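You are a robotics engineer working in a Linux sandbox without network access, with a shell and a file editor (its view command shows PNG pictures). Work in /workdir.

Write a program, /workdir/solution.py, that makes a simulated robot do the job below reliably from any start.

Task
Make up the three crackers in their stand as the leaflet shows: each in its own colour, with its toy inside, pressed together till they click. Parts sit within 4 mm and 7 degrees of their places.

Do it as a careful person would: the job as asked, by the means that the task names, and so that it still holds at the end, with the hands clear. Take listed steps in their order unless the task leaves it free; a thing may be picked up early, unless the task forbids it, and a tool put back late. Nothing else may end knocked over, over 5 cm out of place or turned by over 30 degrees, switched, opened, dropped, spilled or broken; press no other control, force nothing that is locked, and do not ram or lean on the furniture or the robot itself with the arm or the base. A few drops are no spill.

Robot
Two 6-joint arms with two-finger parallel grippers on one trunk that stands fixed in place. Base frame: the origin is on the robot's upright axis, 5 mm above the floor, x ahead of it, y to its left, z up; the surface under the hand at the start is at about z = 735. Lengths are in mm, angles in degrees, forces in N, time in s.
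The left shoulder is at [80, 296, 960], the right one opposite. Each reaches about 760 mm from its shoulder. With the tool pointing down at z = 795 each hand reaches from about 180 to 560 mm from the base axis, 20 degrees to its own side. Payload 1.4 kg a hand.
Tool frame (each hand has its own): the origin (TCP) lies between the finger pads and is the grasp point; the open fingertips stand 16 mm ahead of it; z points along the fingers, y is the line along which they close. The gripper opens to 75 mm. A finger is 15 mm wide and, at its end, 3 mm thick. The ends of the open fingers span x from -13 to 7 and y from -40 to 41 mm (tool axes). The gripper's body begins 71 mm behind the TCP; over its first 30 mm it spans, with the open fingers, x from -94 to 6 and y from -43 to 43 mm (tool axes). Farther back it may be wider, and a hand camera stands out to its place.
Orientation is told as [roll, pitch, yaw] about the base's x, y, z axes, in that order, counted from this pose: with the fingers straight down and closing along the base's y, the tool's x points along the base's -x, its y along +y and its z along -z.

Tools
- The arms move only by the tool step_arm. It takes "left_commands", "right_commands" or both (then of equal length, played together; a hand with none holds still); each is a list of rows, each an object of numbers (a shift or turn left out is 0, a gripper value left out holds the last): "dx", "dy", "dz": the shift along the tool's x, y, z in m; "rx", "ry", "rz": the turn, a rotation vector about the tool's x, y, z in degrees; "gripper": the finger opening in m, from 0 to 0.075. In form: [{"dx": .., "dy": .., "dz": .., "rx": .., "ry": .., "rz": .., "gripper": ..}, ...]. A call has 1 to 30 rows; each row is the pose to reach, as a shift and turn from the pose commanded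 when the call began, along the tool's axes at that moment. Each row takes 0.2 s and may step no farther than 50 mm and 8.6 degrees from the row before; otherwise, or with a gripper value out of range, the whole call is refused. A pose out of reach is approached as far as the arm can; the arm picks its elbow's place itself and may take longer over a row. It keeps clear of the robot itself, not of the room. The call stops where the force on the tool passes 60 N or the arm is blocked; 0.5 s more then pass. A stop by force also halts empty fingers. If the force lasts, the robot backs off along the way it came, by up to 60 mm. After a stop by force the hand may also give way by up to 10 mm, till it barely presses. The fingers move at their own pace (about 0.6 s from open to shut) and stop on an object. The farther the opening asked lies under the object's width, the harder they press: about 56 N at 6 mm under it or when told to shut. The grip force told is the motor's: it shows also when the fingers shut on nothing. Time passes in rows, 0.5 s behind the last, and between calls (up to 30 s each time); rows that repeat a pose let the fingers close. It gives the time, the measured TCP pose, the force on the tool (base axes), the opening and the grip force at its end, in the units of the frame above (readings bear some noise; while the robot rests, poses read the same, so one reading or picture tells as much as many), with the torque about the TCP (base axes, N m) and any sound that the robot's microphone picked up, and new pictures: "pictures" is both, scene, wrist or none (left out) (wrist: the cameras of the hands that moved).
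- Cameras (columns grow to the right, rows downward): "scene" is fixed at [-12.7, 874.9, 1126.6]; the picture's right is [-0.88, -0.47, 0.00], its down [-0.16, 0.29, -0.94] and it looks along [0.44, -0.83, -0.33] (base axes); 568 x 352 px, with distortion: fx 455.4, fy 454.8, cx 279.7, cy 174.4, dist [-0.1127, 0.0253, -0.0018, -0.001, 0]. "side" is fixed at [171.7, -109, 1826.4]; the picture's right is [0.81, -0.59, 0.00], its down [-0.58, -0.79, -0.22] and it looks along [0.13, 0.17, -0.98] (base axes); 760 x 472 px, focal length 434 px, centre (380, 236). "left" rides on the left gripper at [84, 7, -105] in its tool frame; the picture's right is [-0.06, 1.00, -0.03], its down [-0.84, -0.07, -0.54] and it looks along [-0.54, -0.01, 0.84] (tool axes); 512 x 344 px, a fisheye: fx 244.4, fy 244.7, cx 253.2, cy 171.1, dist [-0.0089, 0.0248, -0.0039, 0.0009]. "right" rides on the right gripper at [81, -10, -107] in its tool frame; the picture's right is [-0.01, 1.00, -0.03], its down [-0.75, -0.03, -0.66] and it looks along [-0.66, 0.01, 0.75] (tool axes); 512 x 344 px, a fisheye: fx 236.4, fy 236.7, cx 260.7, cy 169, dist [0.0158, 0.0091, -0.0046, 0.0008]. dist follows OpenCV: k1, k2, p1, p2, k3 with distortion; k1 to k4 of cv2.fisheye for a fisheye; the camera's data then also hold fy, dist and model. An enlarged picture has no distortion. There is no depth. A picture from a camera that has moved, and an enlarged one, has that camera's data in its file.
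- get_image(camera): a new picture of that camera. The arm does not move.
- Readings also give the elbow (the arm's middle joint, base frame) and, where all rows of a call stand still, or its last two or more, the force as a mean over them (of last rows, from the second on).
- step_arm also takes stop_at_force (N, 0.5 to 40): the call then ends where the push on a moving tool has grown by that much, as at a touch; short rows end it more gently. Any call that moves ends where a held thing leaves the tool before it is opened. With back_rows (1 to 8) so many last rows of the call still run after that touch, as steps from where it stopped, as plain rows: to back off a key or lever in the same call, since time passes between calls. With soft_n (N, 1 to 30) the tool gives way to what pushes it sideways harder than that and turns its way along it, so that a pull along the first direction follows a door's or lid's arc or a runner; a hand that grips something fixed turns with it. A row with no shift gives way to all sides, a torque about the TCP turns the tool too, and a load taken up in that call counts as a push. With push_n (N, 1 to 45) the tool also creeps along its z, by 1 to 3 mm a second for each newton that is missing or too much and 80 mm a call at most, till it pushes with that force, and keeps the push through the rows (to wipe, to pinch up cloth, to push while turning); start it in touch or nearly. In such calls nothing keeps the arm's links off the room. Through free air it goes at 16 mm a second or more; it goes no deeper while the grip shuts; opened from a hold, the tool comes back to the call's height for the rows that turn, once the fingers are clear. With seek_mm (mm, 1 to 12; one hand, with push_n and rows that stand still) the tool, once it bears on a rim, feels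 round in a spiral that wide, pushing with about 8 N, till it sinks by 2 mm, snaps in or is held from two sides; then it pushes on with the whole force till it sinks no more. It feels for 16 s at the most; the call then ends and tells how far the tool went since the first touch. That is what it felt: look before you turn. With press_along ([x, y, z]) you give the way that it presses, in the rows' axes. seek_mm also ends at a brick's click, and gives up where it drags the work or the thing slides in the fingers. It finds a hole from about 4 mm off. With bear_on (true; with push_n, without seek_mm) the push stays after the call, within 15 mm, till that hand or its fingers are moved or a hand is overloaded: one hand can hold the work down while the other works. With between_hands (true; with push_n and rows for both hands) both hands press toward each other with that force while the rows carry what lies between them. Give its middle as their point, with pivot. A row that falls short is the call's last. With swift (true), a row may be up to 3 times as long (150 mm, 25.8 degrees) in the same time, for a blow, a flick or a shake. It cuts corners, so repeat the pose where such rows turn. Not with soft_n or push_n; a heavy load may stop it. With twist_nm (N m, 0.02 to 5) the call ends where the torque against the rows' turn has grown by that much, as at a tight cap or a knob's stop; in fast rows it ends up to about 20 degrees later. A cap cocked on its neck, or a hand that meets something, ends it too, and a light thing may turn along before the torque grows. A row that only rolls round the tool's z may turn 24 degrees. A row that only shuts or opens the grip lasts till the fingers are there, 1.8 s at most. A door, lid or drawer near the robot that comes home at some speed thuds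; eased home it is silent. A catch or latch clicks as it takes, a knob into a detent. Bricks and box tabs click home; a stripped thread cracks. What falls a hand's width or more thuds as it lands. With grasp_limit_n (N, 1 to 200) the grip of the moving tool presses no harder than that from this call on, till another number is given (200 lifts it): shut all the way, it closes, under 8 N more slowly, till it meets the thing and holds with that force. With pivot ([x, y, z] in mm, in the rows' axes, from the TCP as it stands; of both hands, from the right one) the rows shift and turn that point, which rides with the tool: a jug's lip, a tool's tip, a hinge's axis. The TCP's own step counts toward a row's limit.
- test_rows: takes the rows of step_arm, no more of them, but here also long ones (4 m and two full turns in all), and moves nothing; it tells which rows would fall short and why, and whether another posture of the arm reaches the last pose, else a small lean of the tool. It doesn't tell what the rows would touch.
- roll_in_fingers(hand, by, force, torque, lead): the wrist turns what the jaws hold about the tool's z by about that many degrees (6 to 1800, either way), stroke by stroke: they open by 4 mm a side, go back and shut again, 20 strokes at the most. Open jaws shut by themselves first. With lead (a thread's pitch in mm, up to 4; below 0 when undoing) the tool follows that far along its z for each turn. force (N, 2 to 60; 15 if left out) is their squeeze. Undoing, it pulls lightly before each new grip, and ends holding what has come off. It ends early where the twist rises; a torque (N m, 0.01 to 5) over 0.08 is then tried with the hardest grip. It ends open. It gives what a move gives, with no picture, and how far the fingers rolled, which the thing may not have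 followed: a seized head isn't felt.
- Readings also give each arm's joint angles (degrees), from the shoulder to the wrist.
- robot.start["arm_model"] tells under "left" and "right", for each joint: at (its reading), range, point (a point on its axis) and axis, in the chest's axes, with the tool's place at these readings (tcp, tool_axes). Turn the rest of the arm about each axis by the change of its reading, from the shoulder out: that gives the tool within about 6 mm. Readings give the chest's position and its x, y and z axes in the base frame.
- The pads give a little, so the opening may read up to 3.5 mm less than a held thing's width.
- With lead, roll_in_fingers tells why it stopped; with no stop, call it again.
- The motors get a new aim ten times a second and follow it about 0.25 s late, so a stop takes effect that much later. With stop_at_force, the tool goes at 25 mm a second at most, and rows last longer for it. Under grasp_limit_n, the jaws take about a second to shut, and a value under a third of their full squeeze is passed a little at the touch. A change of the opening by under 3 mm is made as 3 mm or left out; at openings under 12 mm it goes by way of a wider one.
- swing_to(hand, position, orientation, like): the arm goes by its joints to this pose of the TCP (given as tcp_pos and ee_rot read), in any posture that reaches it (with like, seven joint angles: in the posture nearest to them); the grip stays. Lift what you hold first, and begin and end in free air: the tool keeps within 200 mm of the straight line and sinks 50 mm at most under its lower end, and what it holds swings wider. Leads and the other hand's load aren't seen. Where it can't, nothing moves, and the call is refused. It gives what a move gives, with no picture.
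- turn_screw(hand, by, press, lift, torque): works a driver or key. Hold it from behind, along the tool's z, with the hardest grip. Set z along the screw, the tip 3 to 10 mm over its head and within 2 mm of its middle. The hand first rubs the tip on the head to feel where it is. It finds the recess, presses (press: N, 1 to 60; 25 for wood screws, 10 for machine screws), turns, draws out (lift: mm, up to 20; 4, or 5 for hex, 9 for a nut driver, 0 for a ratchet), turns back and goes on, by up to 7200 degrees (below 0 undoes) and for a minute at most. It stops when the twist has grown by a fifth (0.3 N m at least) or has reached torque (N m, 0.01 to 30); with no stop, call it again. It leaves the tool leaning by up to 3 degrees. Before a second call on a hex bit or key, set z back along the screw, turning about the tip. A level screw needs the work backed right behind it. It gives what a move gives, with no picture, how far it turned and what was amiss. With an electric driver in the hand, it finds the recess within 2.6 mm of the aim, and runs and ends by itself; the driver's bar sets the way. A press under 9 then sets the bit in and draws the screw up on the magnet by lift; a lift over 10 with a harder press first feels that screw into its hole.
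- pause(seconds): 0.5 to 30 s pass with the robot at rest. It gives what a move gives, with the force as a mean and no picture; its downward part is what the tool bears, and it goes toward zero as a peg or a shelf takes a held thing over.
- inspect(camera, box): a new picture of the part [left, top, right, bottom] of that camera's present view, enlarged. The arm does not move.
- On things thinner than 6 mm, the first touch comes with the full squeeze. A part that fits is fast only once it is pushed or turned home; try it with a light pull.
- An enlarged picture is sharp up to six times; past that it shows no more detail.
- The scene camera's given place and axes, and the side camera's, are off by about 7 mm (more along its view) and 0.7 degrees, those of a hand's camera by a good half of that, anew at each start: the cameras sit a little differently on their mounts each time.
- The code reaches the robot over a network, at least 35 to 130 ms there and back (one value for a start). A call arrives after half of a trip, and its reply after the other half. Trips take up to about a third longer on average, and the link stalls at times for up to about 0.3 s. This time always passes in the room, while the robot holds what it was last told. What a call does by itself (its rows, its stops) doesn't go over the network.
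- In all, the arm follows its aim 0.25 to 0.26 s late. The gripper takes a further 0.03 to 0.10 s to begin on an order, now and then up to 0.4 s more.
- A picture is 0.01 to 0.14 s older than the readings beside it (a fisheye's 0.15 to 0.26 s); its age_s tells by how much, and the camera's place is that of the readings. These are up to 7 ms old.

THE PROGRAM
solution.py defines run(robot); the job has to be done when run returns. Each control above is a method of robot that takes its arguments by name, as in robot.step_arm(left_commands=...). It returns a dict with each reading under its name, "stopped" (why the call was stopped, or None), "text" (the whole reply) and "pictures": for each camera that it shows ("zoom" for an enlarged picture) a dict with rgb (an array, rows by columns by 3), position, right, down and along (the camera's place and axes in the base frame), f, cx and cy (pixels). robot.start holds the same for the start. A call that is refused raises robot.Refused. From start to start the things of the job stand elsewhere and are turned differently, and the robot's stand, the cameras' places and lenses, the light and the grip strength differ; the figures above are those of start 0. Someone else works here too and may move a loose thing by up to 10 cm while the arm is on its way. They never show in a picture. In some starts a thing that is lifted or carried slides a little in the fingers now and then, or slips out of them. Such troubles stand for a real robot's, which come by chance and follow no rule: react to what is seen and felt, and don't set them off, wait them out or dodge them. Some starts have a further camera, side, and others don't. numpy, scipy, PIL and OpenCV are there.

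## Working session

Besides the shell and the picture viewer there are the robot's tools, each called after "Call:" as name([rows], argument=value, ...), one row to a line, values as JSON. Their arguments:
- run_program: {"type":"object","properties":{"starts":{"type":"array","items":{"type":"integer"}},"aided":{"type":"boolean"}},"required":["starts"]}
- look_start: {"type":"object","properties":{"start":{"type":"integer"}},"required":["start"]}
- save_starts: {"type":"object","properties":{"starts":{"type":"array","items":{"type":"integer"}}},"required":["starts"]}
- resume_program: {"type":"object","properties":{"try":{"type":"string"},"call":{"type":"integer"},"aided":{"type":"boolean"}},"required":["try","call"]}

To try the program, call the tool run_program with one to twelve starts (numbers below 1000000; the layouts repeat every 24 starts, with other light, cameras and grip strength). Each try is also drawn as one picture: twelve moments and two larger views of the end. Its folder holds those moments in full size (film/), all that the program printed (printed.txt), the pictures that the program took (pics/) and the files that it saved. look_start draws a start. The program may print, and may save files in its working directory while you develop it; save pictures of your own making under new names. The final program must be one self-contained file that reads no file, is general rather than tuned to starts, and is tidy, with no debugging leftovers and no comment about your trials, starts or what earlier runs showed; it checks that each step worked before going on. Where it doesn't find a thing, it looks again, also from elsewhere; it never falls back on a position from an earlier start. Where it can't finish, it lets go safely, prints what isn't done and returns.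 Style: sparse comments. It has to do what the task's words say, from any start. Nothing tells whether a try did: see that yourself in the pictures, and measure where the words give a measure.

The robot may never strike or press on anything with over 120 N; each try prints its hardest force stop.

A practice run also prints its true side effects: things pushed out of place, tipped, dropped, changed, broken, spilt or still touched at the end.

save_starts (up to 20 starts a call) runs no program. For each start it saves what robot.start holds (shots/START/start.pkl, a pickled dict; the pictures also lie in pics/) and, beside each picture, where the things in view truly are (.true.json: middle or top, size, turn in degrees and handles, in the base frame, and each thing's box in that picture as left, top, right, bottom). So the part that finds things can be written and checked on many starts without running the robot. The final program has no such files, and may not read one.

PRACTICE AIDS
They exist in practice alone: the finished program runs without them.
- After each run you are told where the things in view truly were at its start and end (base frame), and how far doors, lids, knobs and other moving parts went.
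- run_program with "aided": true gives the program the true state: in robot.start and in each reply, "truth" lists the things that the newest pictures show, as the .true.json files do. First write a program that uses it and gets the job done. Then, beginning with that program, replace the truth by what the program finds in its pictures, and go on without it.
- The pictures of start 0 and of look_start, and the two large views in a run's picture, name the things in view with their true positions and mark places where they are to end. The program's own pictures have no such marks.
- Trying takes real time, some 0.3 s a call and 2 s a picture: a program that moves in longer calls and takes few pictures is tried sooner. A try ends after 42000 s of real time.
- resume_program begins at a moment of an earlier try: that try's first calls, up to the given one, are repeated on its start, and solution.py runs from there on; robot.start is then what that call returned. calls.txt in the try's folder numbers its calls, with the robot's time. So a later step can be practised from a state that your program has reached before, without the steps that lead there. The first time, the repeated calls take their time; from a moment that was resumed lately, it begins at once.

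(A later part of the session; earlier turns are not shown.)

View /workdir/view/m.png

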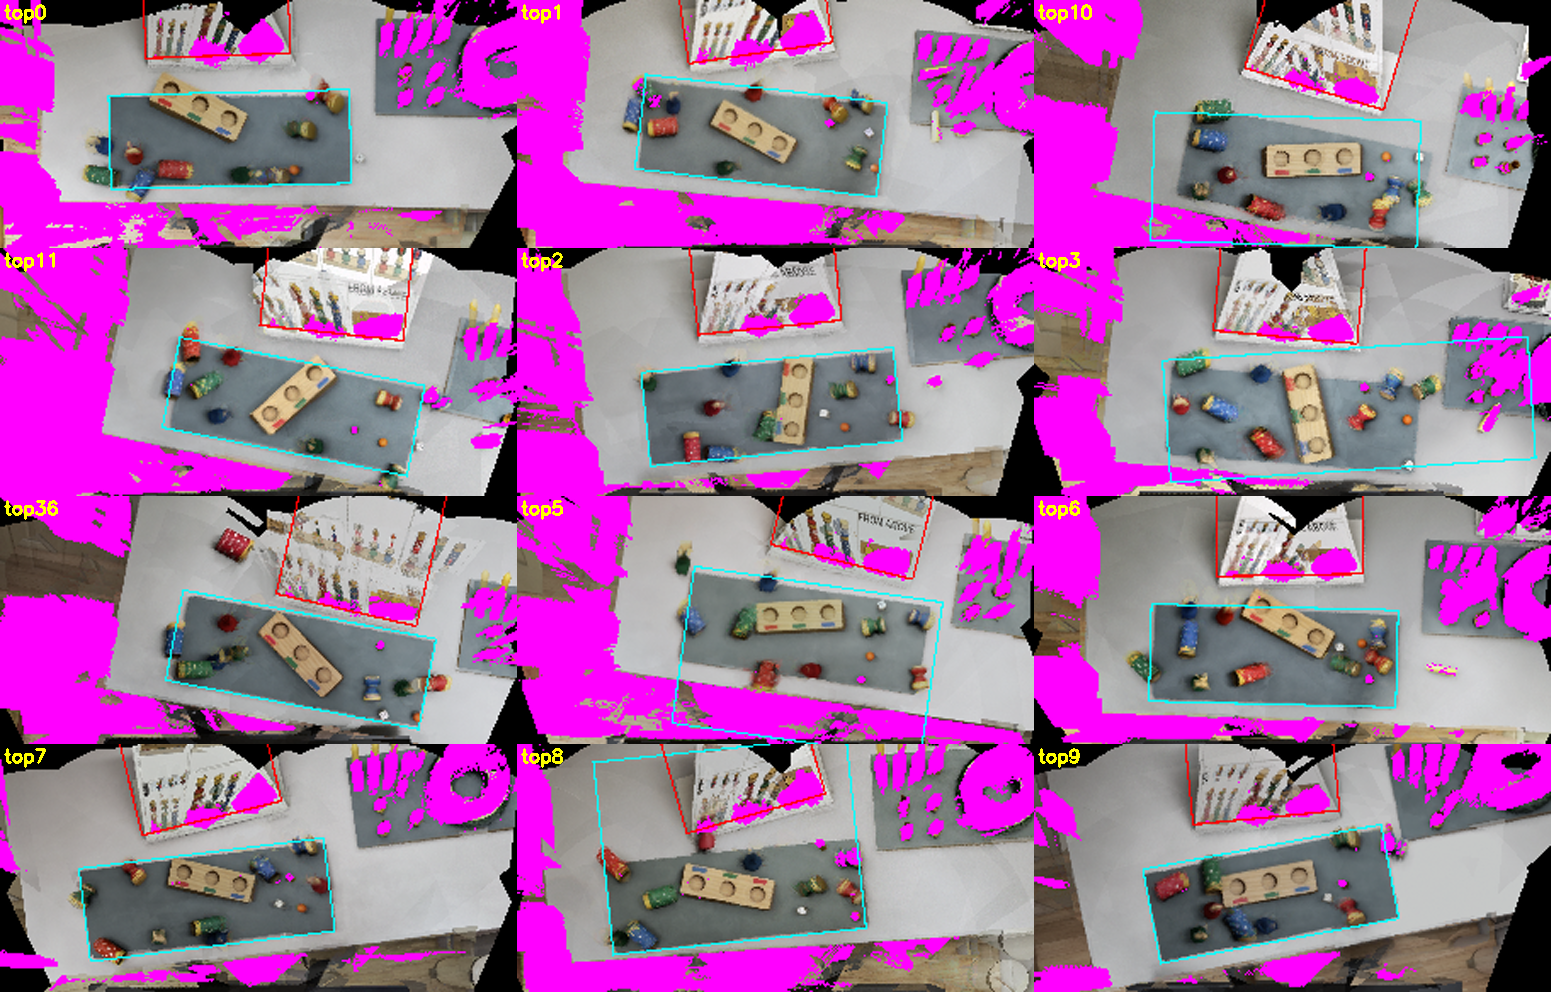

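```bash
cd /workdir && ls -la . src dev runs && wc -l src/*.py
```

```text
.:
total 104
drwxr-xr-x 10 agent agent  4096 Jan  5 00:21 .
drwxr-xr-x 22 root  root   4096 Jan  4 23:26 ..
drwx------  3 agent agent  4096 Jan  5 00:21 .config
drwxr-xr-x  2 agent agent  4096 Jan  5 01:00 dev
drwxr-xr-x  2 agent agent  4096 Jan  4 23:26 pics
drwxr-xr-x 21 agent agent  4096 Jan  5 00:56 runs
drwxr-xr-x 29 agent agent  4096 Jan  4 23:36 shots
-rw-r--r--  1 agent agent 57671 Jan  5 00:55 solution.py
drwxr-xr-x  2 agent agent  4096 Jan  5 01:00 src
drwxr-xr-x  3 agent agent  4096 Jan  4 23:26 start0
drwxr-xr-x  2 agent agent  4096 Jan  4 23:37 view

dev:
total 86696
drwxr-xr-x  2 agent agent     4096 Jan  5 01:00 .
drwxr-xr-x 10 agent agent     4096 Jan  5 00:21 ..
-rw-r--r--  1 agent agent     5970 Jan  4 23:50 ba.py
-rw-r--r--  1 agent agent     5944 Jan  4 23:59 base.py
-rw-r--r--  1 agent agent 87762598 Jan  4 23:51 cal4.pkl
-rw-r--r--  1 agent agent     1148 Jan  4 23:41 e1.py
-rw-r--r--  1 agent agent     2207 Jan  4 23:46 e2.py
-rw-r--r--  1 agent agent      846 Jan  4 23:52 e3.py
-rw-r--r--  1 agent agent      992 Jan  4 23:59 e4.py
-rw-r--r--  1 agent agent     1714 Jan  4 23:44 fitk.py
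-rw-r--r--  1 agent agent      688 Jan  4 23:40 kin.py
-rw-r--r--  1 agent agent   767847 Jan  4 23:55 leafref.png
-rw-r--r--  1 agent agent     1998 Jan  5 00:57 lib.py
-rw-r--r--  1 agent agent      382 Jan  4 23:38 m.py
-rw-r--r--  1 agent agent     1413 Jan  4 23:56 meas.py
-rw-r--r--  1 agent agent     1493 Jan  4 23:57 meas2.py
-rw-r--r--  1 agent agent      676 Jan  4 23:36 mont.py
-rw-r--r--  1 agent agent    68975 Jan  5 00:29 poses.pkl
-rw-r--r--  1 agent agent     2645 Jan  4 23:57 prof.py
-rw-r--r--  1 agent agent     3690 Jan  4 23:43 sfm.py
-rw-r--r--  1 agent agent    25297 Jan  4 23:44 sfm_004_start4_right.pkl
-rw-r--r--  1 agent agent      875 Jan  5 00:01 stiff.py
-rw-r--r--  1 agent agent     1898 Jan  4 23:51 surv.py
-rw-r--r--  1 agent agent     1229 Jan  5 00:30 t1.py
-rw-r--r--  1 agent agent     1222 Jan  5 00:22 t2.py
-rw-r--r--  1 agent agent     1947 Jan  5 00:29 t3.py
-rw-r--r--  1 agent agent      879 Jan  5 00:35 t4.py
-rw-r--r--  1 agent agent      791 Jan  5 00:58 t5.py
-rw-r--r--  1 agent agent      893 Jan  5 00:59 t6.py
-rw-r--r--  1 agent agent      803 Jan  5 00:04 t_cal.py
-rw-r--r--  1 agent agent     1879 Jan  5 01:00 t_find.py
-rw-r--r--  1 agent agent     1541 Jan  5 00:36 t_plan.py
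-rw-r--r--  1 agent agent      391 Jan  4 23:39 tr.py
-rw-r--r--  1 agent agent     6984 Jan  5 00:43 x0.py
-rw-r--r--  1 agent agent     1243 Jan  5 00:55 x1.py

runs:
total 84
drwxr-xr-x 21 agent agent 4096 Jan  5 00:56 .
drwxr-xr-x 10 agent agent 4096 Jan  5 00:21 ..
drwxr-xr-x  4 agent agent 4096 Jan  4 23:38 003_start4
drwxr-xr-x  4 agent agent 4096 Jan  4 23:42 004_start4
drwxr-xr-x  4 agent agent 4096 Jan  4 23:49 005_start4
drwxr-xr-x  4 agent agent 4096 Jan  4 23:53 006_start0
drwxr-xr-x  4 agent agent 4096 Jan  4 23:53 006_start1
drwxr-xr-x  4 agent agent 4096 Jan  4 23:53 006_start10
drwxr-xr-x  4 agent agent 4096 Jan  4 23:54 006_start11
drwxr-xr-x  4 agent agent 4096 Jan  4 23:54 006_start2
drwxr-xr-x  4 agent agent 4096 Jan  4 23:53 006_start3
drwxr-xr-x  4 agent agent 4096 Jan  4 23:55 006_start36
drwxr-xr-x  4 agent agent 4096 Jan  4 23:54 006_start5
drwxr-xr-x  4 agent agent 4096 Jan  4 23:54 006_start6
drwxr-xr-x  4 agent agent 4096 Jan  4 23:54 006_start7
drwxr-xr-x  4 agent agent 4096 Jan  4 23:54 006_start8
drwxr-xr-x  4 agent agent 4096 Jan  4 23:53 006_start9
drwxr-xr-x  4 agent agent 4096 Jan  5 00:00 007_start4
drwxr-xr-x  4 agent agent 4096 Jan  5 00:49 008_start3
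drwxr-xr-x  4 agent agent 4096 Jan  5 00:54 009_start3
drwxr-xr-x  4 agent agent 4096 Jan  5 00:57 010_start3

src:
total 88
drwxr-xr-x  2 agent agent  4096 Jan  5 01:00 .
drwxr-xr-x 10 agent agent  4096 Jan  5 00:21 ..
-rw-r--r--  1 agent agent 17284 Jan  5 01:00 p1_geom.py
-rw-r--r--  1 agent agent  9012 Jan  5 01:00 p2_fit.py
-rw-r--r--  1 agent agent  9158 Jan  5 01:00 p3_arm.py
-rw-r--r--  1 agent agent  8613 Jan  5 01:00 p4_calib.py
-rw-r--r--  1 agent agent  7335 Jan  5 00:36 p5_room.py
-rw-r--r--  1 agent agent  8509 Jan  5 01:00 p6_find.py
-rw-r--r--  1 agent agent  3561 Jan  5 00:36 p7_plan.py
  403 src/p1_geom.py
  164 src/p2_fit.py
  175 src/p3_arm.py
  129 src/p4_calib.py
  139 src/p5_room.py
  164 src/p6_find.py
   65 src/p7_plan.py
 1239 total
```

```bash
cd /workdir && cat src/p1_geom.py
```

```text
"""Make up three crackers in their stand: feet, toys, tubes, crowns. Millimetres, degrees, newtons."""
import functools
import itertools

import cv2
import numpy as np
from scipy import ndimage, sparse
from scipy.linalg import block_diag
from scipy.sparse.csgraph import connected_components, dijkstra
from scipy.spatial import cKDTree
from scipy.spatial.transform import Rotation

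X, Y, Z = np.eye(3)
COLOURS = ("red", "green", "blue")
TOYS = {"red": "die", "green": "bell", "blue": "toadstool"}


# ---------------------------------------------------------------- geometry

def norm(v):
    return np.sqrt(np.einsum("...i,...i", v, v))


def unit(v):
    v = np.asarray(v, float)
    return v / np.maximum(norm(v), 1e-9)[..., None]


def turn(vector):
    vector = np.array(vector, float)
    return Rotation.from_rotvec(vector.reshape(-1, 3), degrees=True).as_matrix().reshape(vector.shape + (3,))


def spin(axis, angle):
    return turn(np.asarray(angle, float)[..., None] * axis)


def turn_of(R):
    return Rotation.from_matrix(R).as_rotvec(degrees=True)


def apply(R, v):
    return np.einsum("...ij,...j->...i", R, v)


def inverse(R):
    return np.swapaxes(R, -1, -2)


def angle(a, b):
    return np.degrees(np.arccos(np.clip(np.sum(unit(a) * unit(b), -1), -1, 1)))


def align(a, b):
    """The shortest turn that takes direction a to b."""
    axis = np.cross(a, b)
    return spin(unit(axis if norm(axis) > 1e-9 else np.cross(a, [.6, .8, 0])), angle(a, b))


def ring(degrees):
    a = np.radians(degrees)
    return np.stack([np.cos(a), np.sin(a), np.zeros_like(a)], -1)


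def heading(v):
    return np.degrees(np.arctan2(v[..., 1], v[..., 0]))


def lattice(*axes):
    return np.stack(np.meshgrid(*axes, indexing="ij"), -1).reshape(-1, len(axes)).astype(float)


# ---------------------------------------------------------------- arm kinematics

SIDE = {"left": -1, "right": 1}
DOWN = np.diag([-1., 1, -1])
TOOL = np.array([44, 0, 166.3])
LOWEST = np.array([-148, -88, 2, -88, -88, -118.])
HIGHEST = np.array([148, 118, 175, 88, 88, 118.])


def shoulder(hand):
    return np.array([60, -300 * SIDE[hand], 960.])


def chain(hand, q):
    """Tool axes, tool point, and a point on and the axis of each joint."""
    q = np.asarray(q, float)
    swing = spin(Z, q[..., 0])
    pitch = np.cumsum(q[..., 1:4] - [0, 90, 90], -1)
    upper, fore, palm = (swing @ spin(Y, pitch[..., i]) for i in range(3))
    root = shoulder(hand) + swing @ [20, 0, 0]
    elbow = root + upper @ [0, 0, 264]
    wrist = elbow + fore @ [245, 0, 60]
    knuckle = wrist + palm @ [0, 0, -74]
    bent = palm @ DOWN @ spin(X, q[..., 4])
    R = bent @ spin(Z, q[..., 5])
    across = swing[..., 1]
    return (R, knuckle + R @ TOOL,
            np.stack([root * 0 + shoulder(hand), root, elbow, wrist, knuckle, knuckle], -2),
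            np.stack([swing[..., 2], across, across, across, bent[..., 0], R[..., 2]], -2))


def joints_for(hand, R, p):
    """Joint angles for tool poses; NaN where the arm is too short."""
    v = p - R @ TOOL - shoulder(hand)
    M = inverse(spin(Z, heading(v))) @ R
    pitch = np.arctan2(M[..., 0, 2], M[..., 2, 2]) % (2 * np.pi)
    out = norm(v[..., :2]) - 20 - 74 * np.sin(pitch)
    up = v[..., 2] - 74 * np.cos(pitch)
    fore = np.hypot(245, 60)
    cosine = (out ** 2 + up ** 2 - 264 ** 2 - fore ** 2) / (2 * 264 * fore)
    bend = np.arccos(np.where(abs(cosine) < 1, cosine, np.nan))
    lift = np.arctan2(out, up) - np.arctan2(fore * np.sin(bend), 264 + fore * cosine)
    elbow = bend + np.arctan2(60, 245)
    return np.degrees(np.stack([np.radians(heading(v)), lift, elbow, pitch - lift - elbow,
                                -np.arcsin(np.clip(M[..., 1, 2], -1, 1)),
                                np.arctan2(M[..., 1, 0], M[..., 1, 1])], -1))


# ---------------------------------------------------------------- shapes, at nominal size

class Shape:
    """A solid about its middle, z up as assembled: distance(), paint() and the curves() that can show as edges."""
    DEPTHS = np.r_[-88:-4:1.5, -4:4:.33, 4:60:2].astype(np.float32)
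    BEARINGS = unit(lattice(*[np.linspace(-1, 1, 6)] * 3))

    def aspects(self):
        """Surface points, their paints, and how squarely each is seen from each of the bearings."""
        points, normals = self.skin(100)
        paints = self.paint(points)
        paths = (points + normals)[:, None] + self.BEARINGS[:, None, None] * np.arange(2, 70, 3)[:, None]
        squareness = np.maximum(self.BEARINGS @ normals.T - .15, 0) * (self.distance(paths).min(2) > 0)
        keep = ~np.isin(paints, (SHADED, CARD))
        return points[keep], paints[keep], squareness[:, keep]

    def outline(self, eye):
        """Visible edge points, the direction across each edge, and the paint behind and ahead of it."""
        points, tangents = self.curves(eye)
        rays = unit(points - eye)
        before = points[:, None] + rays[:, None] * self.DEPTHS[self.DEPTHS < -.5, None]
        seen = self.distance(before).min(1) > -.12
        points, rays, across = points[seen], rays[seen], unit(np.cross(rays, tangents))[seen]
        paints = []
        for step in (-.5, .5):
            path = (points + step * across)[:, None] + rays[:, None] * self.DEPTHS[:, None]
            inside = self.distance(path) < 0
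            paints.append(np.where(inside.any(1), self.paint(path[np.arange(len(path)), inside.argmax(1)]), AIR))
        keep = paints[0] != paints[1]
        return points[keep], across[keep], paints[0][keep], paints[1][keep]


class Turned(Shape):
    """Rows of (radius, height, paint up to the next row), counter-clockwise round the section."""
    CELL = .2

    def __init__(self, rows):
        self.profile = np.array([row[:2] for row in rows], float)
        self.paints = np.array([row[2] for row in rows[:-1]])
        self.radius, self.height = self.profile.max(0)
        self.profile[:, 1] -= self.height / 2
        self.reach = np.hypot(self.radius, self.height / 2)
        self.corner = np.array([0, -self.height / 2 - 6])
        axes = np.arange(0, self.radius + 6, self.CELL), np.arange(self.corner[1], -self.corner[1], self.CELL)
        cells, size = lattice(*axes), [len(a) for a in axes]
        start, step = self.profile[:-1], np.diff(self.profile, axis=0)
        offset = cells[:, None] - start
        gaps = norm(offset - np.clip((offset * step).sum(2) / norm(step) ** 2, 0, 1)[..., None] * step)
        share = (offset[..., 1] + 1e-6) / np.where(step[:, 1], step[:, 1], 1e-12)
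        inside = ((share >= 0) & (share < 1) & (offset[..., 0] < share * step[:, 0])).sum(1) % 2
        self.field = (gaps.min(1) * (1 - 2 * inside)).reshape(size).astype(np.float32)
        self.nearest = self.paints[gaps.argmin(1)].reshape(size)
        self.normals = unit(step[:, ::-1] * [1, -1])

    def extent(self, way):
        return (self.profile @ [norm(way[:2]), way[2]]).max()

    def cells(self, points):
        wanted = np.stack([norm(points[..., :2]), points[..., 2] - self.corner[1]], -1) / self.CELL
        cells = np.clip(wanted, 0, np.array(self.field.shape) - 1)
        return np.moveaxis(cells, -1, 0), norm(wanted - cells) * self.CELL

    def distance(self, points):
        cells, beyond = self.cells(points)
        return ndimage.map_coordinates(self.field, cells, order=1) + beyond

    def paint(self, points):
        return self.nearest[tuple(np.round(self.cells(points)[0]).astype(int))]

    def curves(self, eye):
        points, tangents = [], []
        for r, z in self.profile:
            out = ring(np.linspace(0, 360, int(r * 60 / self.radius), endpoint=False))
            points.append(out * r + Z * z)
            tangents.append(np.cross(Z, out))
        for a, b, (nr, nz) in zip(self.profile, self.profile[1:], self.normals):
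            cosine = (nr * a[0] + nz * (a[1] - eye[2])) / (nr * norm(eye[:2]) + 1e-9)
            count = int(norm(b - a) * 12 / self.radius) + 1
            section = a + (b - a) * (np.arange(count)[:, None] + .5) / count
            for sign in (-1, 1) if abs(cosine) < 1 else ():
                basis = np.array([ring(heading(eye) + sign * np.degrees(np.arccos(cosine))), Z])
                points.append(section @ basis)
                tangents.append(np.tile(unit((b - a) @ basis), (count, 1)))
        return np.vstack(points), np.vstack(tangents)

    def skin(self, count):
        """Evenly spread surface points and their normals."""
        share = (np.arange(20)[:, None] + .5) / 20
        section = (self.profile[:-1, None] * (1 - share) + self.profile[1:, None] * share).reshape(-1, 2)
        area = np.cumsum(2 * np.pi * section[:, 0] * np.repeat(norm(np.diff(self.profile, axis=0)), 20) / 20)
        pick = np.searchsorted(area, (np.arange(count) + .5) / count * area[-1])
        out, normals = ring(np.arange(count) * 137.508), self.normals[pick // 20]
        return out * section[pick, :1] + Z * section[pick, 1:], out * normals[:, :1] + Z * normals[:, 1:]


def box_distance(points, half):
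    d = abs(points) - half
    return norm(np.maximum(d, 0)) + np.minimum(d.max(-1), 0)


class Block(Shape):
    """A box with rounded edges."""

    def __init__(self, size, rounding, colour):
        self.half, self.rounding, self.colour = np.array(size) / 2, rounding, colour
        self.radius, self.height, self.reach = self.half[1], size[2], norm(self.half)

    def extent(self, way):
        return (self.half - self.rounding) @ abs(way) + self.rounding

    def distance(self, points):
        return box_distance(points, self.half - self.rounding) - self.rounding

    def paint(self, points):
        return np.full(len(points), self.colour)

    def curves(self, eye):
        core, points, tangents = self.half - self.rounding, [], []
        for k, signs in itertools.product(range(3), lattice([0], [-1, 1], [-1, 1])):
            axis, signs = np.eye(3)[k], np.roll(signs, k)
            count = int(8 + core[k] / 4)
            to_eye = (eye - core * signs) * (1 - axis)
            for side in (-1, 1):
                normal = unit(side * np.cross(axis, to_eye) + self.rounding * unit(to_eye))
                if (normal * signs >= 0).all():
                    points.append(core * signs + normal * self.rounding + np.linspace(-core * axis, core * axis, count))
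                    tangents.append(np.tile(axis, (count, 1)))
        return np.vstack(points), np.vstack(tangents)

    def skin(self, count):
        areas = 4 * self.half.prod() / self.half
        points, normals = [], []
        for k, sign in itertools.product(range(3), (-1, 1)):
            n = int(count * areas[k] / areas.sum() / 2) + 1
            i = np.arange(n) + .5
            points.append(np.roll(np.c_[np.full(n, sign), i / n * 1.9 - .95, i * .618 % 1 * 1.9 - .95], k, 1) * self.half)
            normals.append(np.tile(np.eye(3)[k] * sign, (n, 1)))
        return np.vstack(points), np.vstack(normals)


class Die(Block):
    PIP = 2

    def __init__(self):
        super().__init__((20.8,) * 3, 2, IVORY)
        four = lattice([-1, 1], [-1, 1]).tolist()
        faces = ((Z, X, Y, four + [(0, 0)]), (-Z, X, Y, [(-1, -1), (1, 1)]), (X, Y, Z, four + [(-1, 0), (1, 0)]),
                 (-X, Y, Z, [(0, 0)]), (Y, X, Z, four), (-Y, X, Z, [(-1, 1), (0, 0), (1, -1)]))
        pips = [(out * self.half + 5.05 * (i * a + j * b), a, b, out) for out, a, b, spots in faces for i, j in spots]
        self.pips, self.pip_axes = np.array(pips)[:, 0], np.array(pips)[:, 1:]

    def paint(self, points):
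        return np.where(norm(points[:, None] - self.pips).min(1) < self.PIP, DARK, IVORY)

    def curves(self, eye):
        (points, tangents), facing = super().curves(eye), (self.pip_axes[:, 2] * unit(eye - self.pips)).sum(1) > .3
        out, along = (ring(np.arange(0, 360, 60) + quarter) @ self.pip_axes[facing] for quarter in (0, 90))
        return np.vstack([points, *(self.pips[facing, None] + self.PIP * out)]), np.vstack([tangents, *along])

    def skin(self, count):
        points, normals = super().skin(count)
        return np.vstack([points, self.pips]), np.vstack([normals, self.pip_axes[:, 2]])


class Stand(Block):
    PITCH, SOCKET_Y, SOCKET_RADIUS, SOCKET_DEPTH = 88, 6, 23.7, 12
    LABEL_Y, LABEL = -32, np.array([20, 6.5])

    def __init__(self):
        super().__init__((260, 84, 20), 0, WOOD)

    def local(self, points):
        slot = np.clip(np.round(points[..., 0] / self.PITCH), -1, 1)
        return slot.astype(int), points - slot[..., None] * self.PITCH * X

    def distance(self, points):
        local = self.local(points)[1]
        socket = np.minimum(self.SOCKET_RADIUS - norm(local[..., :2] - [0, self.SOCKET_Y]),
                            local[..., 2] - self.half[2] + self.SOCKET_DEPTH)
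        return np.maximum(super().distance(points), socket)

    def paint(self, points):
        slot, local = self.local(points)
        label = (abs(local[:, :2] - [0, self.LABEL_Y]) < self.LABEL).all(1)
        return np.where(points[:, 2] < self.half[2] - .4, SHADED, np.where(label, GREEN + slot, WOOD))

    def curves(self, eye):
        slots, out = np.array([-1, 0, 1]) * self.PITCH, ring(np.arange(0, 360, 7.5))
        points = [out * self.SOCKET_RADIUS + [x, self.SOCKET_Y, 0] for x in slots]
        tangents = [np.cross(Z, out)] * 3
        for middle, half, trim in [(0 * X, self.half[:2], 2)] + [([x, self.LABEL_Y, 0], self.LABEL, 1) for x in slots]:
            corners = np.c_[np.array([[-1, -1], [1, -1], [1, 1], [-1, 1], [-1, -1]]) * half, np.zeros(5)] + middle
            for a, b in zip(corners, corners[1:]):
                points.append(np.linspace(a, b, int(norm(b - a) / 2 / trim))[trim:-trim])
                tangents.append(np.tile(unit(b - a), (len(points[-1]), 1)))
        return np.vstack(points) + Z * self.half, np.vstack(tangents)

    def skin(self, count):
        labels = lattice([-self.PITCH, 0, self.PITCH], [self.LABEL_Y], [0])[:, None] + lattice([-12, 0, 12], [-3, 3], [0])
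        top = lattice(np.linspace(-.97, .97, count // 8), np.linspace(-.92, .92, 4), [0]) * self.half
        points = np.vstack([top, *labels]) + Z * self.half
        return points, np.tile(Z, (len(points), 1))


RED, GREEN, BLUE, GOLD, WOOD, SHADED, BRASS, ORANGE, CARD, IVORY, DARK, AIR = range(12)


@functools.cache
def shape_of(kind, colour):
    if kind == "stand":
        return Stand()
    c = COLOURS.index(colour)
    if kind == "foot":
        return Turned([(0, 0, c), (21.1, 0, c), (22.5, 1.2, c), (22.5, 19.6, c), (11.8, 37, SHADED), (11.6, 41.3, c),
                       (22.4, 51.1, c), (22.4, 56.2, c), (20.2, 56.2, WOOD), (20.2, 63, WOOD), (18.7, 66, WOOD), (0, 66)])
    if kind == "crown":
        return Turned([(0, 0, WOOD), (18.7, 0, WOOD), (20.2, 3, WOOD), (20.2, 9.8, c), (22.4, 9.8, c), (22.4, 14.9, c),
                       (11.6, 24.7, SHADED), (11.8, 29, c), (22.5, 46.4, GOLD), (22.5, 64.6, c), (21.1, 66, GOLD), (0, 66)])
    if kind == "tube":
        return Turned([(20.4, 0, CARD), (22.5, 0, c), (22.5, 70.8, GOLD), (22.5, 85, CARD), (20.4, 85, SHADED), (20.4, 0)])
    if TOYS[colour] == "die":
        return Die()
    if TOYS[colour] == "bell":
        return Turned([(0, 0, BRASS), (12.4, 0, BRASS), (11.6, 1.7, BRASS), (9.7, 6.7, BRASS), (9, 15.7, BRASS),
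                       (6.3, 20.3, BRASS), (2.4, 21.8, BRASS), (3.5, 25.8, BRASS), (0, 28)])
    return Turned([(0, 0, IVORY), (9, 0, IVORY), (9.5, 3.6, IVORY), (7.1, 13.4, ORANGE), (12.5, 14, ORANGE),
                   (12.5, 17.7, ORANGE), (9.1, 23.9, ORANGE), (0, 27.5)])


class Thing:
    """A shape, its size against the nominal one, and its pose."""

    def __init__(self, kind, colour="", size=1., R=None, p=None):
        self.kind, self.colour, self.shape, self.size, self.R, self.p = kind, colour, shape_of(kind, colour), size, R, p
        self.key, self.support = (kind, colour), 0.

    def __str__(self):
        return TOYS[self.colour] if self.kind == "toy" else f"{self.colour} {self.kind}".strip()

    def at(self, R, p):
        return Thing(self.kind, self.colour, self.size, R, np.array(p, float))

    @property
    def axis(self):
        return self.R[:, 2]

    @property
    def radius(self):
        return self.shape.radius * self.size

    @property
    def height(self):
        return self.shape.height * self.size

    @property
    def reach(self):
        return self.shape.reach * self.size

    @property
    def surface(self):
        return self.world(self.shape.aspects[0])

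    @property
    def stature(self):
        """The height of the middle above the lowest point."""
        return self.shape.extent(-self.R[2]) * self.size

    def world(self, points):
        return self.p + np.asarray(points) @ self.R.T * self.size

    def local(self, points):
        return (points - self.p) @ self.R / self.size

    def distance(self, points):
        return self.shape.distance(self.local(points)) * self.size

    def bulk(self, points):
        """The distance to the thing, taking a tube as solid."""
        if self.kind != "tube":
            return self.distance(points)
        local = self.local(points) * self.size
        return box_distance(np.stack([norm(local[..., :2]), local[..., 2]], -1), np.array([self.radius, self.height / 2]))
```

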